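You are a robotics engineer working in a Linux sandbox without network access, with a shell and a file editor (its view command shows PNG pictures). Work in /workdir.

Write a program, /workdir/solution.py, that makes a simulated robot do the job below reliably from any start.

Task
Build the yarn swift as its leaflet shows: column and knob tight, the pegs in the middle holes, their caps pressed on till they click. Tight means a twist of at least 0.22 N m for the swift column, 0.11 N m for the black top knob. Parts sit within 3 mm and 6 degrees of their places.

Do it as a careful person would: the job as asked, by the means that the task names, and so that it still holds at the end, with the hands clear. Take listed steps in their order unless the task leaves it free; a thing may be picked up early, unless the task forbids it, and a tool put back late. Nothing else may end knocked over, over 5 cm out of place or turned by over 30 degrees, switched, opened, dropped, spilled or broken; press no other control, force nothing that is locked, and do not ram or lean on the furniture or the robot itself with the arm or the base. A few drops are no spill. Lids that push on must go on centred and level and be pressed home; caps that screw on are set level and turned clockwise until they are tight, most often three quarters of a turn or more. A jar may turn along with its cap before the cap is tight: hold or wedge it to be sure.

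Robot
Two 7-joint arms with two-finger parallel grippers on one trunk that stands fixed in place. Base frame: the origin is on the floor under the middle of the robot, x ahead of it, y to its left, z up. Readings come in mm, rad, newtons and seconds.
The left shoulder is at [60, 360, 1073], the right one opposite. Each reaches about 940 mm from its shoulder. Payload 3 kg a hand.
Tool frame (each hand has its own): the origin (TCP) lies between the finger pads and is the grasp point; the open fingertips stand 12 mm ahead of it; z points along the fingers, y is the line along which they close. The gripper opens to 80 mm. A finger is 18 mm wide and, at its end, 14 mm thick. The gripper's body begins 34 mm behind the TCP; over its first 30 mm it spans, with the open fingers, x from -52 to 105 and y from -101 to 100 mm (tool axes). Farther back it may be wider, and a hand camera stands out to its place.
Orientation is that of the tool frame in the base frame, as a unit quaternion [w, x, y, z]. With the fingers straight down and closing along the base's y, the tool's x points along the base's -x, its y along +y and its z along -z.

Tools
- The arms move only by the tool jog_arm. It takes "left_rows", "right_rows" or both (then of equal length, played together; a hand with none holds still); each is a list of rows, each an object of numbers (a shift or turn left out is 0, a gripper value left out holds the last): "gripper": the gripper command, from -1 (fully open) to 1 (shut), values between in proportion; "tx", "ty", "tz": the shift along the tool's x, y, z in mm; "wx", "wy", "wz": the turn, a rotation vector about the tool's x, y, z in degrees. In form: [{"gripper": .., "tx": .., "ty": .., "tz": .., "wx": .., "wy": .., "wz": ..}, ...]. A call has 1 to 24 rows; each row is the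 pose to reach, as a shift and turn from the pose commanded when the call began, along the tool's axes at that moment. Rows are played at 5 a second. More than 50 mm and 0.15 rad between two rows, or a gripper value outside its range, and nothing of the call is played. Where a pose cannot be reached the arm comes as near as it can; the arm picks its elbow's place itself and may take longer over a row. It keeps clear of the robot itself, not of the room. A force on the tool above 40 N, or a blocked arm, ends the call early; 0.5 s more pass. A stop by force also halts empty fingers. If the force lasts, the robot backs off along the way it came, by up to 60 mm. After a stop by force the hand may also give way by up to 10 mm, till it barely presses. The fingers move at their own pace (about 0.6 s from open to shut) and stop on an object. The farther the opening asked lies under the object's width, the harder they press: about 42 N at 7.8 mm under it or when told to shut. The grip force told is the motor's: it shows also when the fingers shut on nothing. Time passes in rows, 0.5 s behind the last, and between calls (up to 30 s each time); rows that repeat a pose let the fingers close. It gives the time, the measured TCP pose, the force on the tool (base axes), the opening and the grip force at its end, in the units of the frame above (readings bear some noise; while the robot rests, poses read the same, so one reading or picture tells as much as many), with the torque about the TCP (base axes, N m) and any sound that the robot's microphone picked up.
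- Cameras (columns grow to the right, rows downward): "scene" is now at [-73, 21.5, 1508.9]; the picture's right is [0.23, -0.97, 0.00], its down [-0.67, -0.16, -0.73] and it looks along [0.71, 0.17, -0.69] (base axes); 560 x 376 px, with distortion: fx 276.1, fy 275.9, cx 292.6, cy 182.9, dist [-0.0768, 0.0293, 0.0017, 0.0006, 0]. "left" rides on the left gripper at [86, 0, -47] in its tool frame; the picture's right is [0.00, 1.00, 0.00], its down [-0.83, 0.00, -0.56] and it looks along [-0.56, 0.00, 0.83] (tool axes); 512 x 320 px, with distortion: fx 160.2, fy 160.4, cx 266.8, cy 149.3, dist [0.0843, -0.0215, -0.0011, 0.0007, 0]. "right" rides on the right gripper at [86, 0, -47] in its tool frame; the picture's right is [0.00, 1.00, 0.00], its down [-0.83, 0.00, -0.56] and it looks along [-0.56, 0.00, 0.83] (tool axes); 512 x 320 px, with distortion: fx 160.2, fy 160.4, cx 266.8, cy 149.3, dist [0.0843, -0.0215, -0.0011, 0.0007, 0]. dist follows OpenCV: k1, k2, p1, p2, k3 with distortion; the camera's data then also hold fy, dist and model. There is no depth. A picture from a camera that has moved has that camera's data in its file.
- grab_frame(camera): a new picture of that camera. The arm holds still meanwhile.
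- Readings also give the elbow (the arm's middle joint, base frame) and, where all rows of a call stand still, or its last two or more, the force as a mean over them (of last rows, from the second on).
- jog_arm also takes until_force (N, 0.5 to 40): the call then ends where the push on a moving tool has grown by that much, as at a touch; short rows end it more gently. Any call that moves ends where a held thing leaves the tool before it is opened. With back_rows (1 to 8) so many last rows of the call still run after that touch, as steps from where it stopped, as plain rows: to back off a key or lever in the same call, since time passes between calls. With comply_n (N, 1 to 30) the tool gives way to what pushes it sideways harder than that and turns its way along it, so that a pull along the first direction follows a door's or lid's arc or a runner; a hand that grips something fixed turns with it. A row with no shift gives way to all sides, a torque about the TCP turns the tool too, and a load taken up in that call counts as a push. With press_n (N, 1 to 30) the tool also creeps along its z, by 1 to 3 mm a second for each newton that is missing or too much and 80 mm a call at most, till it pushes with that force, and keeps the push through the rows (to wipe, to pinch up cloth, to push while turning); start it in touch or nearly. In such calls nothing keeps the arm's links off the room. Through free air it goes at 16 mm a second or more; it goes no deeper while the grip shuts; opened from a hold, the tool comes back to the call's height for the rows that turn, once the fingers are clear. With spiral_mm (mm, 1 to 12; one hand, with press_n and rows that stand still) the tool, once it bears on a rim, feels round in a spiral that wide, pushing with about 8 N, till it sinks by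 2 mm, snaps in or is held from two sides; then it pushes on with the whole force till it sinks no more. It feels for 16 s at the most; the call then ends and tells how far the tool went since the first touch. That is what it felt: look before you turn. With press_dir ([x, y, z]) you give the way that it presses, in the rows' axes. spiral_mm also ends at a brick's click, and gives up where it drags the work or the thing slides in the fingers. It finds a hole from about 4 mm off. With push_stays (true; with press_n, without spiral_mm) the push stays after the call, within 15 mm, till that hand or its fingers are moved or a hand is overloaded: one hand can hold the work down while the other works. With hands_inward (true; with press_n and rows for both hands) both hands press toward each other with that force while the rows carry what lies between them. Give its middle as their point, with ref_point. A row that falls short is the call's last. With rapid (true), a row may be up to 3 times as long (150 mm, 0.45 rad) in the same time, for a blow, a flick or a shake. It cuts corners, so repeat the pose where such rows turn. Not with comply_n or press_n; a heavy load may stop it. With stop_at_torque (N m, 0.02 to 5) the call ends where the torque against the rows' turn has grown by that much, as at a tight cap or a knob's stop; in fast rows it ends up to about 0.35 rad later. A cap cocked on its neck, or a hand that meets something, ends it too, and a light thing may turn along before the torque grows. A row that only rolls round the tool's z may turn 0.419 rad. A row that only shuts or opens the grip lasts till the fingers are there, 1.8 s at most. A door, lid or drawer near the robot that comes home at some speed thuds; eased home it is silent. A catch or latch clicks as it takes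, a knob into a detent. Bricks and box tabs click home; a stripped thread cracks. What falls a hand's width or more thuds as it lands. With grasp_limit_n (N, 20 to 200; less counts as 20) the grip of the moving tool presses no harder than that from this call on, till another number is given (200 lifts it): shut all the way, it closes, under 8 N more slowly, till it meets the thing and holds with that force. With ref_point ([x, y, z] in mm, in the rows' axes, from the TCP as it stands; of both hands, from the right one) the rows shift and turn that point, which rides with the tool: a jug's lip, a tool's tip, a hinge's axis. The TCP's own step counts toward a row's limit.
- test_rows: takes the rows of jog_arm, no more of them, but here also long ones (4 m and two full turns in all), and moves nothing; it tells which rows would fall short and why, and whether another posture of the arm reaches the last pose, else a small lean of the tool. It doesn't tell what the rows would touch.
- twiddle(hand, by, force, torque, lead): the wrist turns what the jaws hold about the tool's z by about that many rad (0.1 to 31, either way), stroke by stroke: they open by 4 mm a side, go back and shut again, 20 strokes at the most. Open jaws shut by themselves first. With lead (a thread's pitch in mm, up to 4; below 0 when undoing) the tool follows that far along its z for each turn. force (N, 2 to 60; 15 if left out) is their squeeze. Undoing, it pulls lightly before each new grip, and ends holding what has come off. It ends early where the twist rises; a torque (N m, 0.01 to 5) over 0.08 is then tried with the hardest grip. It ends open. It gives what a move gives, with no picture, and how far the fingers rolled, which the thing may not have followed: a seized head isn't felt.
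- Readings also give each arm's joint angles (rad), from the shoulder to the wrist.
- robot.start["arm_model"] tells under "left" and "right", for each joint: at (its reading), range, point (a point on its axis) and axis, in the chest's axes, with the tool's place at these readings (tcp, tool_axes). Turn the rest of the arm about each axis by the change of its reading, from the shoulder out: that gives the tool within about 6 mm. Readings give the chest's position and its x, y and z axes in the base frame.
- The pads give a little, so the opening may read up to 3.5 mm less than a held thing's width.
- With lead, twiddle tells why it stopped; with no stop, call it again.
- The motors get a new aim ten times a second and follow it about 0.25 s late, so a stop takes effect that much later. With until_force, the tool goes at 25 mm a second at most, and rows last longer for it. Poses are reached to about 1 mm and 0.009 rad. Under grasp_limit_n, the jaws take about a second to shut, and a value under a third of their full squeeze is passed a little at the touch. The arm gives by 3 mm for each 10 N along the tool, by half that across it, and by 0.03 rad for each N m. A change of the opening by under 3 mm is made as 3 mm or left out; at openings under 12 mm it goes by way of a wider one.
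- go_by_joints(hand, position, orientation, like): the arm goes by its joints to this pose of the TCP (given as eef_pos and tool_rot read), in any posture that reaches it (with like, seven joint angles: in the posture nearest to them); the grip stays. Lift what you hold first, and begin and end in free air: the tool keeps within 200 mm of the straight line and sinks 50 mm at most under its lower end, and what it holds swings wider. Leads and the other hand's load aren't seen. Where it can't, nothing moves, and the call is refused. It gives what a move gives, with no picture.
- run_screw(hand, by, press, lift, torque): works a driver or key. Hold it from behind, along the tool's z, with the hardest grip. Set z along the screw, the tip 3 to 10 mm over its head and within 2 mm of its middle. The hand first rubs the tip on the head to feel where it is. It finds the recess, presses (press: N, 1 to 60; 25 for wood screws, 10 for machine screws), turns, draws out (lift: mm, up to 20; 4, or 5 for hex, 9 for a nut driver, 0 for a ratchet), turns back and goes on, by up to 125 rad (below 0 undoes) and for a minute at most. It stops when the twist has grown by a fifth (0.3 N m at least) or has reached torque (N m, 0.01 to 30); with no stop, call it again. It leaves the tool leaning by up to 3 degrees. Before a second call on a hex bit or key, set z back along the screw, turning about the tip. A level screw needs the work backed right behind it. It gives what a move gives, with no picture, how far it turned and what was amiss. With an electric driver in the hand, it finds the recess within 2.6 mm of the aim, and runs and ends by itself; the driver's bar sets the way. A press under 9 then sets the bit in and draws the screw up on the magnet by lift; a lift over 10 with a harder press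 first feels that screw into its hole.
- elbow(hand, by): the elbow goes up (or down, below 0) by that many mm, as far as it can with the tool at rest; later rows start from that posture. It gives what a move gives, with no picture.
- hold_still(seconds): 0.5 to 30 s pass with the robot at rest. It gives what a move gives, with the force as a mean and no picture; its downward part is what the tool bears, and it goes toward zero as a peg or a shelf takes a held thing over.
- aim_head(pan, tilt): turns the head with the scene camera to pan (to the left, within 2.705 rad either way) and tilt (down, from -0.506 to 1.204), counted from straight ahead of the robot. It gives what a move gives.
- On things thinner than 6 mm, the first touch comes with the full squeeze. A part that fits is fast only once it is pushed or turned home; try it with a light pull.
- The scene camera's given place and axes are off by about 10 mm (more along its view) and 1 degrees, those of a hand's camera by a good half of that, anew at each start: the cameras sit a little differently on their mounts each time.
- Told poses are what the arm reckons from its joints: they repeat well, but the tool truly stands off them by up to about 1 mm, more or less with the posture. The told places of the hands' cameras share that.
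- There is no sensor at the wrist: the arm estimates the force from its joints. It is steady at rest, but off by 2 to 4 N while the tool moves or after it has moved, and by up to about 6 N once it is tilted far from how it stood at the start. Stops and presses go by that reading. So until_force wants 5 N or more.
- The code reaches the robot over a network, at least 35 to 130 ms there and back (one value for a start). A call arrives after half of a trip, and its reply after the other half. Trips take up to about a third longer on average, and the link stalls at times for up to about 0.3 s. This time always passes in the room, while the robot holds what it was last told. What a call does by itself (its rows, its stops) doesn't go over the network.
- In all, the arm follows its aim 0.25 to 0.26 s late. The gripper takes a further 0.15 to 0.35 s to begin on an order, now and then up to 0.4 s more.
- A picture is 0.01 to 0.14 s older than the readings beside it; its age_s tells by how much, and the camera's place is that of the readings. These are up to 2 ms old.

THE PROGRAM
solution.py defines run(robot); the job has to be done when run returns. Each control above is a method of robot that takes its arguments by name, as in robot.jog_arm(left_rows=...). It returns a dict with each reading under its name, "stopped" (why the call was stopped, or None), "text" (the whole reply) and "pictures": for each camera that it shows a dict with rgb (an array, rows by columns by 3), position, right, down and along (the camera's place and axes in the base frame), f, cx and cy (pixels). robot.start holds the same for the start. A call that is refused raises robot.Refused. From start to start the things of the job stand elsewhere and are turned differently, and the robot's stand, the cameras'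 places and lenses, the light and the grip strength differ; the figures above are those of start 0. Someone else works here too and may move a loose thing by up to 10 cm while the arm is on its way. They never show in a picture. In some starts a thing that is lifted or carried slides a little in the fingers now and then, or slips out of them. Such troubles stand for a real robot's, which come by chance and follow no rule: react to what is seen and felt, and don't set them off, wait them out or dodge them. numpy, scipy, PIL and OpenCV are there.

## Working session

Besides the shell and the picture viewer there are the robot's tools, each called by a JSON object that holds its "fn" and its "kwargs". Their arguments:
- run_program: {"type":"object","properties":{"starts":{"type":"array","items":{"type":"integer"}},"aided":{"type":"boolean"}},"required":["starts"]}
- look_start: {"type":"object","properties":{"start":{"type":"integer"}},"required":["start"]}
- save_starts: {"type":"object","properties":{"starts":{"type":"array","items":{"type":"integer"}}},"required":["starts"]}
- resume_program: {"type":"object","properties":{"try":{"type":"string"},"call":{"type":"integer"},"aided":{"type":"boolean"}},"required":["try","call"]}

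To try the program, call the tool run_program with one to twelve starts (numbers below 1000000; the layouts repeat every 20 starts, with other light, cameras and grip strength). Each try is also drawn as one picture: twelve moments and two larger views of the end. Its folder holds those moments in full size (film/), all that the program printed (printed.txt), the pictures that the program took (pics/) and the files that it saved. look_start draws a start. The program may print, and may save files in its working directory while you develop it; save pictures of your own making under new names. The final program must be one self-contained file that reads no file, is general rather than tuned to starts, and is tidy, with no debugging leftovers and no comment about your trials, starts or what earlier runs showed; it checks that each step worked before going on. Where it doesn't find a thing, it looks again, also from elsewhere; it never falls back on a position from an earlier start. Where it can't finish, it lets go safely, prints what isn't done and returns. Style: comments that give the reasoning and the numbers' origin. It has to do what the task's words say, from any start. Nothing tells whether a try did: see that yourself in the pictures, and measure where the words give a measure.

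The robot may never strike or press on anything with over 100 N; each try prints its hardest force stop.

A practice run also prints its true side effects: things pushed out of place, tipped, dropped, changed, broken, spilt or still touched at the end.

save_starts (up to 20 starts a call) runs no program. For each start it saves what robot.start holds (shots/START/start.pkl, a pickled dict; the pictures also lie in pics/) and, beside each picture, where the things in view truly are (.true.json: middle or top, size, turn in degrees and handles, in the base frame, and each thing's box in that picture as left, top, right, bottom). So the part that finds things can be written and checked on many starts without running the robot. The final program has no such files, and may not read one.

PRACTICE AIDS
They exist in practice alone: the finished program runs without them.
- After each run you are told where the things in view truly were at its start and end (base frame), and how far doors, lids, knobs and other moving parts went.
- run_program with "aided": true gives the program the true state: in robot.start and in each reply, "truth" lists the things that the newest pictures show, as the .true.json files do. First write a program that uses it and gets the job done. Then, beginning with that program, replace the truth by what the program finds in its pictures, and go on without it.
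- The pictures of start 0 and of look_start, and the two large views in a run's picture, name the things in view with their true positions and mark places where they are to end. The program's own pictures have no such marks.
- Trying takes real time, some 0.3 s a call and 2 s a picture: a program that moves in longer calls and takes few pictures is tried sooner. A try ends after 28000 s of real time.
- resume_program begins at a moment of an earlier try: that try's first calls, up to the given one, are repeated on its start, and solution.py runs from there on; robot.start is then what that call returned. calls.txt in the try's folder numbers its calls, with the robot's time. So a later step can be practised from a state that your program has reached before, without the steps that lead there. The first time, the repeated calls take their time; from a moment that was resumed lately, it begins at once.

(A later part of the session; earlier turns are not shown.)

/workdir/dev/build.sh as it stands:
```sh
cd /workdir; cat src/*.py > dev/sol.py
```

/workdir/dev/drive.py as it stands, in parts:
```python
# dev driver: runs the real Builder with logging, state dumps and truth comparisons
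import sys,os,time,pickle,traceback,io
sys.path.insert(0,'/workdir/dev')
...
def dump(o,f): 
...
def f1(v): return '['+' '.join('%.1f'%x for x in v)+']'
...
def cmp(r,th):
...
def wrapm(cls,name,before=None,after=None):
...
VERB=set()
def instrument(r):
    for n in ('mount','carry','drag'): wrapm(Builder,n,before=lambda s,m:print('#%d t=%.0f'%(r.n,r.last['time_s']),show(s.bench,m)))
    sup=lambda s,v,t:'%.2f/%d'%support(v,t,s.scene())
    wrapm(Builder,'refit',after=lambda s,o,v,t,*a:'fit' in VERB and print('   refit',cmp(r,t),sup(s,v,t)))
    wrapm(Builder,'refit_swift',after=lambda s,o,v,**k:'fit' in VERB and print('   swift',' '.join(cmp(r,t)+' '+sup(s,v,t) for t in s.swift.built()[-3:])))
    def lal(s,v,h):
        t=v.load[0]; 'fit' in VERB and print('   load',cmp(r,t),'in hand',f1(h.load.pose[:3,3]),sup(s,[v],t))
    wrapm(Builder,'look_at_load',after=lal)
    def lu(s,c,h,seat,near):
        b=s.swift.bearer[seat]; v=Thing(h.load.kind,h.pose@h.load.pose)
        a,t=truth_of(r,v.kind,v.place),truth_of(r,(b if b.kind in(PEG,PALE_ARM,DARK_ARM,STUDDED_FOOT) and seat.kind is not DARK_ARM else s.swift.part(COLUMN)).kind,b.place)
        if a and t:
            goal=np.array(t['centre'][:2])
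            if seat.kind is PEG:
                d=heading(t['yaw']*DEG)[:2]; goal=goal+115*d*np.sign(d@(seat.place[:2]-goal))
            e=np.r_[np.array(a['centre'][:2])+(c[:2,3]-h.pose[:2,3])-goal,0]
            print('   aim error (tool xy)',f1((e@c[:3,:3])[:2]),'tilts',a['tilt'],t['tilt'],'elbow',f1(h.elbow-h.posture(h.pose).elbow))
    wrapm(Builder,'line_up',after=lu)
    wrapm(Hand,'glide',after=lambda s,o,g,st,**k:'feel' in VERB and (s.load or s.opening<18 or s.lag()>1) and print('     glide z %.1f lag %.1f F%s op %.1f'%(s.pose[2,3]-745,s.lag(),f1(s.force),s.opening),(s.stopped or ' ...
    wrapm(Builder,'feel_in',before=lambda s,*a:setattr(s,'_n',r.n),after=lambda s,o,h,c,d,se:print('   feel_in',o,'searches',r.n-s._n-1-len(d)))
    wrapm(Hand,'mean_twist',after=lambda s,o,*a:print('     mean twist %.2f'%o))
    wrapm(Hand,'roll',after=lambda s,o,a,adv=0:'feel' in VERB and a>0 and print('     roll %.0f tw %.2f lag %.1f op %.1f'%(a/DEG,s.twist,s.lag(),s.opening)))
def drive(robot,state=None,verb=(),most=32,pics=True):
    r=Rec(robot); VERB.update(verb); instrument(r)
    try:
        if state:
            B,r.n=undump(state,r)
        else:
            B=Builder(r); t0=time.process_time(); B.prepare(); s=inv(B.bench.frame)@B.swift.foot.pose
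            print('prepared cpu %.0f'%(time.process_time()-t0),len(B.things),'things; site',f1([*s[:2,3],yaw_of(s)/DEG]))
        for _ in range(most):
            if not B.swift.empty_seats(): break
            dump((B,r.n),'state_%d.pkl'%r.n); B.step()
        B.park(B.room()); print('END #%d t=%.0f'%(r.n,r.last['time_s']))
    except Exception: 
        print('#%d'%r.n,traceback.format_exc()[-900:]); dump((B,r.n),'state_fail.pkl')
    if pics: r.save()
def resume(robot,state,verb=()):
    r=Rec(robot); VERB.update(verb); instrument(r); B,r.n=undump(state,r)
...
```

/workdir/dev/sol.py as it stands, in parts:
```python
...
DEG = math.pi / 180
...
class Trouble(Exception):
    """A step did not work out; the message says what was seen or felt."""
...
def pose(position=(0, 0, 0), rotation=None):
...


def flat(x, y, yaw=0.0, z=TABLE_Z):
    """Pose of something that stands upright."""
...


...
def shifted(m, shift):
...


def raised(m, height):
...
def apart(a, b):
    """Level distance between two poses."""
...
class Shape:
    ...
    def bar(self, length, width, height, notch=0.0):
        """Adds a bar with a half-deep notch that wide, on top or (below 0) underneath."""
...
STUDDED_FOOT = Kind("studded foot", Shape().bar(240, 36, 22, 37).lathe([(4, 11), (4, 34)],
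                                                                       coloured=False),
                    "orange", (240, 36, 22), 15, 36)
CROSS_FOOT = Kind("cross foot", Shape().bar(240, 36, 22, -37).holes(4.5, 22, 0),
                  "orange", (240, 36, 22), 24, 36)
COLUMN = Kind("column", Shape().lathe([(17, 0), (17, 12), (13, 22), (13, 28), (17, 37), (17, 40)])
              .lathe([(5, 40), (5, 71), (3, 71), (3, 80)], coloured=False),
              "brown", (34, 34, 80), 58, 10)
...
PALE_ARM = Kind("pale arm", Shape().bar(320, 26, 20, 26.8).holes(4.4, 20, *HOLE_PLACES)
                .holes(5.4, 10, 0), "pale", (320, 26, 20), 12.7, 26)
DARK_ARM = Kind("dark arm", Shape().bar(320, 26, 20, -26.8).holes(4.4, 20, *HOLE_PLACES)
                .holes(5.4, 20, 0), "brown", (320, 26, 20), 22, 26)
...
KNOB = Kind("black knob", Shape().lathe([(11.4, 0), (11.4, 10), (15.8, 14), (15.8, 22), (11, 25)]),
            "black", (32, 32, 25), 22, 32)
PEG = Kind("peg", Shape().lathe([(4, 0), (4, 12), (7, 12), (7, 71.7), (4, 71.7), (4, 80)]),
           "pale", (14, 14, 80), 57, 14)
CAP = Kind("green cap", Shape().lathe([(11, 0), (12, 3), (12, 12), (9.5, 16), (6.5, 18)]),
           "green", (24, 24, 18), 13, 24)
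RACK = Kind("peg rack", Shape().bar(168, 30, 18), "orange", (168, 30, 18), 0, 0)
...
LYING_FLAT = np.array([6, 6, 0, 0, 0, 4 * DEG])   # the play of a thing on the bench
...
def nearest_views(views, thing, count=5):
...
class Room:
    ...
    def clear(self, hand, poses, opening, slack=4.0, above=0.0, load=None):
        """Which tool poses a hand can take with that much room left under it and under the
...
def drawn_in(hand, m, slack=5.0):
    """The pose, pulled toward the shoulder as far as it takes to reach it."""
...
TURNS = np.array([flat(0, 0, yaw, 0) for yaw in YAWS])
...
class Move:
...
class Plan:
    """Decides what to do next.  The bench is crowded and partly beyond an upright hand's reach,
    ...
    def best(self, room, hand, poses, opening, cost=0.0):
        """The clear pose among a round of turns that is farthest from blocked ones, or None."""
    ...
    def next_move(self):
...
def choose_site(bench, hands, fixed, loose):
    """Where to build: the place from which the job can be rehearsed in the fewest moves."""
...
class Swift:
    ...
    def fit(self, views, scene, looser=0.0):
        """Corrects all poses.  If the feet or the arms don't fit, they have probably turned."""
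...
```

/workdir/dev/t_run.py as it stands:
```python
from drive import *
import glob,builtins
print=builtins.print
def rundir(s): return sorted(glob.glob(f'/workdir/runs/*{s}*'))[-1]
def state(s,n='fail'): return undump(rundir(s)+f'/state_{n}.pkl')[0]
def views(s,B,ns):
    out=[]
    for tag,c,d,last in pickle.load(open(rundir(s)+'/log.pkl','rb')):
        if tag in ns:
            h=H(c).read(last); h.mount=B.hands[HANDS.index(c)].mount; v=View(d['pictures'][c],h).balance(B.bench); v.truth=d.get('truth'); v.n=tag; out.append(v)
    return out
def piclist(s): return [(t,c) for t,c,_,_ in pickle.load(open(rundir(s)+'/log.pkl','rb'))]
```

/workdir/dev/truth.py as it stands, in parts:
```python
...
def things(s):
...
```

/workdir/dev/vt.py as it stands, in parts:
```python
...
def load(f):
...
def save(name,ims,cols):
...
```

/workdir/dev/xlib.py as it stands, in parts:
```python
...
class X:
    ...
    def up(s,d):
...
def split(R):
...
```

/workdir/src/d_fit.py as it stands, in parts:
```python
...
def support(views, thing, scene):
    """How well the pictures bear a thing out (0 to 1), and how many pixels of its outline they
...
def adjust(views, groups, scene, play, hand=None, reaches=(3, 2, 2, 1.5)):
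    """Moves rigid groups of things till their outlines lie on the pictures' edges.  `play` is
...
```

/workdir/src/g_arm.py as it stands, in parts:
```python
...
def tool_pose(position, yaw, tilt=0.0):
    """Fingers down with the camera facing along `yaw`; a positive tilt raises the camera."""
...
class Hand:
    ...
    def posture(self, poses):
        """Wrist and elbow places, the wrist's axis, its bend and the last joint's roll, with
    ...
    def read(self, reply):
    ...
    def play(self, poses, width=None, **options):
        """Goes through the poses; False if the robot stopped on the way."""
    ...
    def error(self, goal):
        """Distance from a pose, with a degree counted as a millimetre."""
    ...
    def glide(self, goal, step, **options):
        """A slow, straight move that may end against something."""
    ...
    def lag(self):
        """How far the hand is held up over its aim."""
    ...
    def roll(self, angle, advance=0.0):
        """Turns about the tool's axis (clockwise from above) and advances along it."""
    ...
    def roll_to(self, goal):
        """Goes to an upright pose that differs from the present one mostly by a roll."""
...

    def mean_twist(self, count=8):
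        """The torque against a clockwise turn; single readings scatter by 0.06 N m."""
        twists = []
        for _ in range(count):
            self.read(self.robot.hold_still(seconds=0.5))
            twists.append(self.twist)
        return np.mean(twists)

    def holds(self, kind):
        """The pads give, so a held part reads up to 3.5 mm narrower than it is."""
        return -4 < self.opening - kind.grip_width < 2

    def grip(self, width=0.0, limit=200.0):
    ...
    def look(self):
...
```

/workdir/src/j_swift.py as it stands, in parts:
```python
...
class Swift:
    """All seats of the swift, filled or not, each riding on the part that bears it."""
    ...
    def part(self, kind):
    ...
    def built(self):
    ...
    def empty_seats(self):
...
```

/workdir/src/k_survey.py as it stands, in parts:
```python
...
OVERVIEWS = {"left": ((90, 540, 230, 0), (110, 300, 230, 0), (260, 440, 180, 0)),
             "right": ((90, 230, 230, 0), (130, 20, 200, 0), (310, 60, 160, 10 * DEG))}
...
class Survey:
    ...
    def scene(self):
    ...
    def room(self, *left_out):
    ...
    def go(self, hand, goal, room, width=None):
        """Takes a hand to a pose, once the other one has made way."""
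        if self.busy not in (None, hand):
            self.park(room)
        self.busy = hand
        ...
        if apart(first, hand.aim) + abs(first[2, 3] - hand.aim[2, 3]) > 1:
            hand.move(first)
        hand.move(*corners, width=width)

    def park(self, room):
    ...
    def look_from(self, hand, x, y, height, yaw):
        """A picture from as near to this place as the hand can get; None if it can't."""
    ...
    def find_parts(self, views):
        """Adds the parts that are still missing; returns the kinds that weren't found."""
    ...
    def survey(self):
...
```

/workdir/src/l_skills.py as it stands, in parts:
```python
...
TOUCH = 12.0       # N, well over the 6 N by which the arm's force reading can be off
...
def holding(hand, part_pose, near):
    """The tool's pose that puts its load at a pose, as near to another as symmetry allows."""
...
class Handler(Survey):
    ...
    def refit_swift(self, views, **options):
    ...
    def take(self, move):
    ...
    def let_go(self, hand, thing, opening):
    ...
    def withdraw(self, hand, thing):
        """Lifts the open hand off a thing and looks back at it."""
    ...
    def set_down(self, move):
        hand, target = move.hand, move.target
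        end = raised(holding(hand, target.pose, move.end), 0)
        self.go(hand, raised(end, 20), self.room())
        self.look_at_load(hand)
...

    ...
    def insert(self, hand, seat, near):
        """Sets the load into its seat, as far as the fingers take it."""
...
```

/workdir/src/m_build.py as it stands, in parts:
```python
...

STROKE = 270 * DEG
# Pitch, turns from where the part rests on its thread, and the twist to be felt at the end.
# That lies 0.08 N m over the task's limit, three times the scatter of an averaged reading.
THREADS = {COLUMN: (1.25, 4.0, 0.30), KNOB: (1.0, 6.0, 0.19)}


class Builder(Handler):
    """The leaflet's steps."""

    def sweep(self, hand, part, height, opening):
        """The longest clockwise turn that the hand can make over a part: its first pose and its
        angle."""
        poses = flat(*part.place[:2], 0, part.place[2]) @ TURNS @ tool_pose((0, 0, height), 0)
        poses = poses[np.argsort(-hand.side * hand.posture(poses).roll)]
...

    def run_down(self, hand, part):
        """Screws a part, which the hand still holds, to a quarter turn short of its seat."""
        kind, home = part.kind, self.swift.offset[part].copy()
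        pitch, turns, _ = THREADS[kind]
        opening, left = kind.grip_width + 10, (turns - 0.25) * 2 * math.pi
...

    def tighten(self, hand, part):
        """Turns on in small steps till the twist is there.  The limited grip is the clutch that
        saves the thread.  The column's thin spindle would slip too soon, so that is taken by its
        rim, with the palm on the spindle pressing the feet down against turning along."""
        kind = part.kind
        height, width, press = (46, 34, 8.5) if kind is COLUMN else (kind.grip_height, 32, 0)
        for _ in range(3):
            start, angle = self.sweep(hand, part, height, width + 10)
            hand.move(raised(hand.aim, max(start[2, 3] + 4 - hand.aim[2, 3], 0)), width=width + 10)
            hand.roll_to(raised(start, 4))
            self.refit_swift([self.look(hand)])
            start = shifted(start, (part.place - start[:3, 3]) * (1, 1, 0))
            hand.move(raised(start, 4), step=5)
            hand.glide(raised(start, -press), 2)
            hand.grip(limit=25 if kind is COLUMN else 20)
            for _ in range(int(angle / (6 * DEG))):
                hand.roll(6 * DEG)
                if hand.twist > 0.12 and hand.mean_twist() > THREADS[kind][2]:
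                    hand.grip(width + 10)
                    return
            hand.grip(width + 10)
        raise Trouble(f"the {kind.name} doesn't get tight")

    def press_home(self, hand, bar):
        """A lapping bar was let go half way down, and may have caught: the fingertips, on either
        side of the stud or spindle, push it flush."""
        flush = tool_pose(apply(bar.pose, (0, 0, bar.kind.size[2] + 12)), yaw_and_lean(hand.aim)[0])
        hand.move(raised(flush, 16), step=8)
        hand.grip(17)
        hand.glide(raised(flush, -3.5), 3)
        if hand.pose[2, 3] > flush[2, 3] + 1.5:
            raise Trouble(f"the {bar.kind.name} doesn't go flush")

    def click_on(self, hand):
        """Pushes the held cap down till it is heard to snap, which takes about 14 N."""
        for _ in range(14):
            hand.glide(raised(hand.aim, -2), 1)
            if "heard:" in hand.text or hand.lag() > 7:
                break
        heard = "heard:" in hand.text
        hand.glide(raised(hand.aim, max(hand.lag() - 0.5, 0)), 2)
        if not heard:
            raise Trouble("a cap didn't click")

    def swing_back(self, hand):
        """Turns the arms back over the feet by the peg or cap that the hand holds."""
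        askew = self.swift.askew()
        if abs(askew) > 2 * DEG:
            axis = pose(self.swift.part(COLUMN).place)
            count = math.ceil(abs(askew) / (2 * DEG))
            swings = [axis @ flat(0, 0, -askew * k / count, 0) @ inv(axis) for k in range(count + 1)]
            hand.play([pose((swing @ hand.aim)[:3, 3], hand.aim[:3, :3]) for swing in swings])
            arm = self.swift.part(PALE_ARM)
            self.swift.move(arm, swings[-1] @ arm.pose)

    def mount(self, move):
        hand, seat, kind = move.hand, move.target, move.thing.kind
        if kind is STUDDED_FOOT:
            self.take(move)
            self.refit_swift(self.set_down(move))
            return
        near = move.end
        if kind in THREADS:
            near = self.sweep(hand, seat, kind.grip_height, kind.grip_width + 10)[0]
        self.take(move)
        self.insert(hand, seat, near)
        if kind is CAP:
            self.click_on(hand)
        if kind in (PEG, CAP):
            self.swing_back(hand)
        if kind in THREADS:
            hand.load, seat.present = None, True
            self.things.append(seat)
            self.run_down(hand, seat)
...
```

```bash
cd /workdir
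python - <<'EOF'
import re
def sub(f,a,b,n=1):
    s=open(f).read(); assert s.count(a)>=1,(f,a); open(f,'w').write(s.replace(a,b,n))
g='src/g_arm.py'
s=open(g).read()
a=s.index('    def mean_twist'); b=s.index('    def holds')
s=s[:a]+'''    def press(self, force):
        """Sinks by small steps till it pushes that hard; the arm gives 0.3 mm per N or more."""
        free = self.force[2]
        for _ in range(20):
            missing = force - (self.force[2] - free)
            if missing < 2 or not self.glide(raised(self.aim, -np.clip(0.3 * missing, 1, 3)), 6):
                return

    def raise_elbow(self):
        """The arm lets its elbow wander; reach and clearances are reckoned with it up."""
        if math.dist(self.elbow, self.posture(self.pose).elbow) > 45:
            self.read(self.robot.elbow(hand=self.name, by=200))

'''+s[b:]
open(g,'w').write(s)
sub('src/k_survey.py','''            hand.move(first)
''','''            hand.move(first)
        hand.raise_elbow()
''')
m='src/m_build.py'
s=open(m).read()
a=s.index('STROKE = '); b=s.index('class Builder')
s=s[:a]+'''STROKE = 270 * DEG
# Pitch, turns from where the part rests on its thread, the twist to be felt at the end, and over
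# how many steps that is averaged: each move leaves the torque reading off by about 0.1 N m.
THREADS = {COLUMN: (1.25, 4.0, 0.24, 16), KNOB: (1.0, 6.0, 0.2, 10)}


'''+s[b:]
s=s.replace("pitch, turns, _ = THREADS[kind]","pitch, turns = THREADS[kind][:2]")
a=s.index('    def tighten'); b=s.index('    def click_on')
s=s[:a]+'''    def tighten(self, hand, part):
        """Turns on in small steps till the twist is there.  The knob's thread is saved by the
        whole swift, which turns along from 0.25 N m.  The bare feet would do so too soon, so the
        column is taken by its rim while the palm presses on its spindle; there the fingers slip
        at 0.27 to 0.37 N m."""
        kind = part.kind
        wanted, count = THREADS[kind][2:]
        height, opening, twists = 48 if kind is COLUMN else kind.grip_height, 44, [0.0] * count
        for _ in range(6):
            start, angle = self.sweep(hand, part, height, opening)
            self.come_over(hand, start, opening)
            self.refit_swift([self.look(hand)])
            hand.move(shifted(start, (part.place - start[:3, 3]) * (1, 1, 0)), step=5)
            if kind is COLUMN:
                hand.press(29)
            hand.grip(limit=35 if kind is COLUMN else 20)
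            while angle > 0 and np.mean(twists[-count:]) < wanted:
                step = (2 if np.mean(twists[-3:]) > 0.1 else 6) * DEG
                hand.roll(step)
                twists.append(hand.twist)
                angle -= step
            hand.grip(opening)
            if np.mean(twists[-count:]) >= wanted:
                return
        raise Trouble(f"the {kind.name} doesn't get tight")

    def come_over(self, hand, goal, opening):
        """Brings the open hand to 24 mm over a pose at the swift's middle."""
        goal = raised(goal, 24)
        if apart(hand.aim, goal) < 4:
            hand.move(raised(hand.aim, goal[2, 3] - hand.aim[2, 3]), step=10)
            hand.grip(opening)
            hand.roll_to(goal)
        else:
            self.go(hand, goal, self.room(), opening)

    def press_home(self, hand, bar):
        """A lapping bar was let go half way down, and may have caught and tilted.  The wide open
        fingers, one on each half of it, push it level and flush, and shift it to and fro if it
        still catches."""
        poses = bar.pose @ TURNS[6::12] @ tool_pose((0, 0, bar.kind.size[2] + 12), 0)
        flush = self.plan().best(self.room(bar), hand, raised(poses, 1), 80)
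        if flush is None:
            raise Trouble(f"there is no room to press the {bar.kind.name} home")
        self.come_over(hand, flush, 80)
        for _ in range(5):
            hand.glide(raised(flush, -4.5), 3, until_force=TOUCH)
            if hand.pose[2, 3] < flush[2, 3] + 0.5:
                return
            caught = raised(flush, hand.pose[2, 3] - 4 - flush[2, 3])
            hand.play([caught @ pose((0, y, 0)) for y in (0, 2, 2, -2, -2, 0, 0)])
        raise Trouble(f"the {bar.kind.name} doesn't go flush")

'''+s[b:]
a=s.index('    def click_on')
s=s[:a]+'''    def click_on(self, hand):
        """Pushes the held cap down till it is heard to snap, which takes about 14 N."""
        heard, free = False, hand.force[2]
        for _ in range(18):
            if heard or hand.force[2] - free > 26:
                break
            hand.glide(raised(hand.aim, -2), 2)
            heard = "heard:" in hand.text
        # The arms tip under the push; they have to come back up before the fingers open.
        hand.glide(raised(hand.aim, max(hand.lag() - 0.5, 0)), 2)
        return heard

    def swing_back(self, hand):
        """Turns the arms back over the feet by the peg or cap that the hand holds."""
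        askew = self.swift.askew()
        if abs(askew) > 2 * DEG:
            axis = pose(self.swift.part(COLUMN).place)
            count = math.ceil(abs(askew) / (2 * DEG))
            swings = [axis @ flat(0, 0, -askew * k / count, 0) @ inv(axis) for k in range(count + 1)]
            hand.play([pose((swing @ hand.aim)[:3, 3], hand.aim[:3, :3]) for swing in swings])
            arm = self.swift.part(PALE_ARM)
            self.swift.move(arm, swings[-1] @ arm.pose)

    def mount(self, move):
        hand, seat, kind = move.hand, move.target, move.thing.kind
        near = move.end
        if kind in THREADS:
            near = self.sweep(hand, seat, kind.grip_height, kind.grip_width + 10)[0]
        self.take(move)
        if kind is STUDDED_FOOT:
            self.refit_swift(self.set_down(move))
            return
        self.insert(hand, seat, near)
        if kind is CAP and not self.click_on(hand):
            raise Trouble("a cap didn't click")
        if kind in (PEG, CAP):
            self.swing_back(hand)
        if kind in THREADS:
            hand.load, seat.present = None, True
            self.things.append(seat)
            self.unfinished = hand, seat
            self.run_down(hand, seat)
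        else:
            self.let_go(hand, seat, move.opening)
            self.unfinished = hand, seat
        self.finish()

    def finish(self):
        """What is left of a step once its part is on the swift."""
        hand, seat = self.unfinished
        if seat.kind in THREADS:
            self.tighten(hand, seat)
        if seat.kind in (CROSS_FOOT, DARK_ARM):
            self.press_home(hand, seat)
        self.unfinished = None
        self.refit_swift(self.withdraw(hand, seat))

    def plan(self):
        loose = self.loose()
        fixed = [thing for thing in self.things if thing not in loose]
        return Plan(self.bench, self.hands, fixed, loose, self.swift.empty_seats())

    def prepare(self):
        views, missing = self.survey()
        rack = [thing for thing in self.things if thing.kind is RACK]
        loose = [thing for thing in self.things if thing.kind is not RACK]
        self.swift = Swift(choose_site(self.bench, self.hands, rack, loose))

    def step(self):
        if self.unfinished:
            return self.finish()
        self.move = move = self.plan().next_move()
        if move is None:
            raise Trouble("no hand can get at the next part")
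        try:
            {"mount": self.mount, "carry": self.carry, "drag": self.drag}[move.how](move)
        except Changed:
            pass

    def free_hand(self):
        """After a trouble: lifts the hand clear, and puts back what it still holds."""
        hand = self.busy
        if hand is None:
            return
        if hand.load and not hand.holds(hand.load.kind):
            hand.load = None
        if not hand.load:
            hand.grip(min(hand.opening + 10, 80))
        hand.aim = hand.pose.copy() if hand.error(hand.aim) > 15 else hand.aim
        hand.move(drawn_in(hand, raised(hand.aim, 45)), step=10)
        if hand.load:
            move = self.move
            self.set_down(Move(hand, move.thing, move.thing, move.opening, move.start, move.start,
                               "carry"))

    def look_again(self):
        """Looks the bench over, and searches for whatever isn't where it was."""
        views = []
        for hand in sorted(self.hands, key=lambda hand: hand is not self.busy):
            views += [v for place in OVERVIEWS[hand.name] for v in self.look_from(hand, *place)]
        if self.swift.built():
            self.swift.fit(views, self.scene())
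        for thing in self.loose():
            near = nearest_views(views, thing)
            known = thing.pose
            adjust(near, [[thing]], self.scene(), LYING_FLAT / 2)
            if thing.kind is PEG:
                thing.pose = known
            elif support(near, thing, self.scene())[0] < 0.25:
                self.things.remove(thing)
        missing = self.find_parts(views)
        if missing or sum(thing.kind is PEG for thing in self.things) < 4:
            raise Stuck(f"not found: {[kind.name for kind in missing]}")


class Stuck(Exception):
    pass
'''
s=s.replace('''    """The leaflet's steps."""
''','''    """The leaflet's steps."""

    def __init__(self, robot):
        super().__init__(robot)
        self.move = self.unfinished = None
''')
open(m,'w').write(s)
sub('src/l_skills.py','''        end = raised(holding(hand, target.pose, move.end), 0)
        self.go(hand, raised(end, 20), self.room())''','''        self.go(hand, raised(holding(hand, target.pose, move.end), 20), self.room())''')
d='dev/drive.py'
s=open(d).read()
s=s.replace("    wrapm(Hand,'mean_twist',after=lambda s,o,*a:print('     mean twist %.2f'%o))\n","""    TW=[]
    wrapm(Hand,'roll',after=lambda s,o,a,adv=0:0<a<.2 and TW.append(s.twist))
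    wrapm(Hand,'grip',after=lambda s,o,*a,**k:TW and (print('     twists n=%d gf %.0f'%(len(TW),GF[0]),' '.join('%.2f'%np.mean(TW[k:k+5]) for k in range(0,len(TW),5))),TW.clear()))
    GF=[0]; wrapm(Hand,'grip',after=lambda s,o,*a,**k:not a and GF.__setitem__(0,r.last[s.name+'_grip_force']))
    wrapm(Hand,'press',after=lambda s,o,f:print('     pressed',f1(s.force),'z %.1f'%(s.pose[2,3]-745),s.stopped or ''))
    def snd(s,o,*a,**k):
        L=[l for l in s.text.split('\\n') if 'heard' in l or 'left the' in l or 'slid' in l or 'slip' in l]
        if L or (s.stopped and 'as much as' not in s.stopped): print('     !#%d'%r.n,(s.stopped or '')[:90],L,'z %.0f op %.1f'%(s.pose[2,3]-745,s.opening))
    wrapm(Hand,'send',after=snd)
    wrapm(Hand,'raise_elbow',before=lambda s:setattr(s,'_e',math.dist(s.elbow,s.posture(s.pose).elbow)),after=lambda s,o:s._e>45 and 'elbow' in VERB and print('     elbow %.0f>%.0f err %.1f'%(s._e,math.dist(s.elbow,s.posture(s.pose).elbow),s.error(s.aim))))
""")
s=s.replace("    wrapm(Hand,'roll',after=lambda s,o,a,adv=0:'feel' in VERB and a>0 and print('     roll %.0f tw %.2f lag %.1f op %.1f'%(a/DEG,s.twist,s.lag(),s.opening)))\n","")
s=s.replace("""        for _ in range(most):
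            if not B.swift.empty_seats(): break
            dump((B,r.n),'state_%d.pkl'%r.n); B.step()
""","""        troubles=0
        for _ in range(most):
            if not B.swift.empty_seats() and not B.unfinished: break
            dump((B,r.n),'state_%d.pkl'%r.n)
            try: B.step()
            except Trouble as e:
                print('#%d TROUBLE'%r.n,e,'@',[f.name for f in traceback.extract_tb(e.__traceback__) if f.name!='g'][2:]); dump((B,r.n),'trouble_%d.pkl'%r.n); troubles+=1
                if troubles>4: break
                B.free_hand()
                try: B.look_again()
                finally: print('   now',' '.join(cmp(r,t) for t in B.loose() if t.kind is not PEG),'| tilted:',[(t['name'],t['centre'],t['tilt']) for t in r.all.values() if t['tilt']>3])
""").replace("most=32","most=45").replace("print('END #%d t=%.0f'%(r.n,r.last['time_s']))","print('END #%d t=%.0f cpu %.0f mem %d'%(r.n,r.last['time_s'],time.process_time(),resource.getrusage(0).ru_maxrss//1024))").replace("import sys,os,time,","import resource,sys,os,time,").replace("    if pics: r.save()\n","")
open(d,'w').write(s)
EOF
cat > dev/rec.py <<'EOF'
# recording wrapper around the robot (dev only)
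import pickle,time,builtins,cv2
class Rec:
    def __init__(s,robot):
        s._r=robot; s.start=robot.start; s.last=robot.start; s.Refused=robot.Refused; s.n=0; s.truth=[]; s.all={}; s.f=open('log.pkl','wb')
    def __getattr__(s,n):
        def f(**k):
            d=getattr(s._r,n)(**k); s.n+=1
            if n=='grab_frame':
                pickle.dump((s.n,k['camera'],dict(d),{a:b for a,b in s.last.items() if a!='pictures'}),s.f); s.f.flush(); s.truth=d.get('truth') or []
                for i,t in enumerate(s.truth): s.all[t['name']]=t
            else: s.last=d
            return d
        return f
EOF
python - <<'EOF'
s=open('/workdir/dev/t_run.py').read()
s=s.replace("pickle.load(open(rundir(s)+'/log.pkl','rb'))","entries(s)").replace("def views(","""def entries(s):
    f=open(rundir(s)+'/log.pkl','rb')
    while True:
        try: yield pickle.load(f)
        except EOFError: return
def views(""")
open('/workdir/dev/t_run.py','w').write(s)
EOF
dev/build.sh; python -c "import sys; sys.path.insert(0,'dev'); import drive"; python - <<'EOF'
import pickle
d=pickle.load(open('/workdir/shots/20/start.pkl','rb')) 
import json,glob
print(open(glob.glob('/workdir/shots/20/**/*scene.true.json',recursive=True)[0]).read()[:600])
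EOF
cat > solution.py <<'EOF'
import sys
sys.path.insert(0,'/workdir/dev')
from drive import drive
def run(robot): drive(robot,verb=('fit','feel','elbow'))
EOF
free -m; df -h /workdir | tail -1; du -sh runs
```

```text
{"time_s": 0.0, "things": [{"name": "studded swift foot", "centre": [769.0, 238.0, 762.0], "size": [240.0, 36.0, 34.0], "yaw": -93.0, "tilt": 0, "foot_top_z": [745.0, 779.0], "box": [266, 166, 313, 185]}, {"name": "cross foot", "centre": [708.0, 55.0, 756.0], "size": [240.0, 36.0, 22.0], "yaw": -3.0, "tilt": 0, "foot_top_z": [745.0, 767.0], "box": [313, 172, 333, 212]}, {"name": "white bearing ring", "centre": [684.0, 258.0, 748.0], "size": [32.0, 30.0, 6.0], "yaw": 171.0, "tilt": 0, "foot_top_z": [745.0, 751.0], "box": [277, 185, 284, 190]}, {"name": "brass washer", "centre": [853.0, 336.0, 7
               total        used        free      shared  buff/cache   available
Mem:            3984         349        3601          13         254        3635
Swap:              0           0           0
/dev/vda        252G  2.7G   79G   4% /
1.2G	runs
```

```bash
cd /workdir; sed -i 's/height, opening, twists = 48 if/height, opening, twists = 52 if/' src/m_build.py; dev/build.sh; (while true; do free -m | awk 'NR==2{print $3}'; uptime | sed 's/.*average: //'; sleep 30; done > /tmp/mem.txt 2>&1 &) ; sleep 1
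```

```text
(no output)
```

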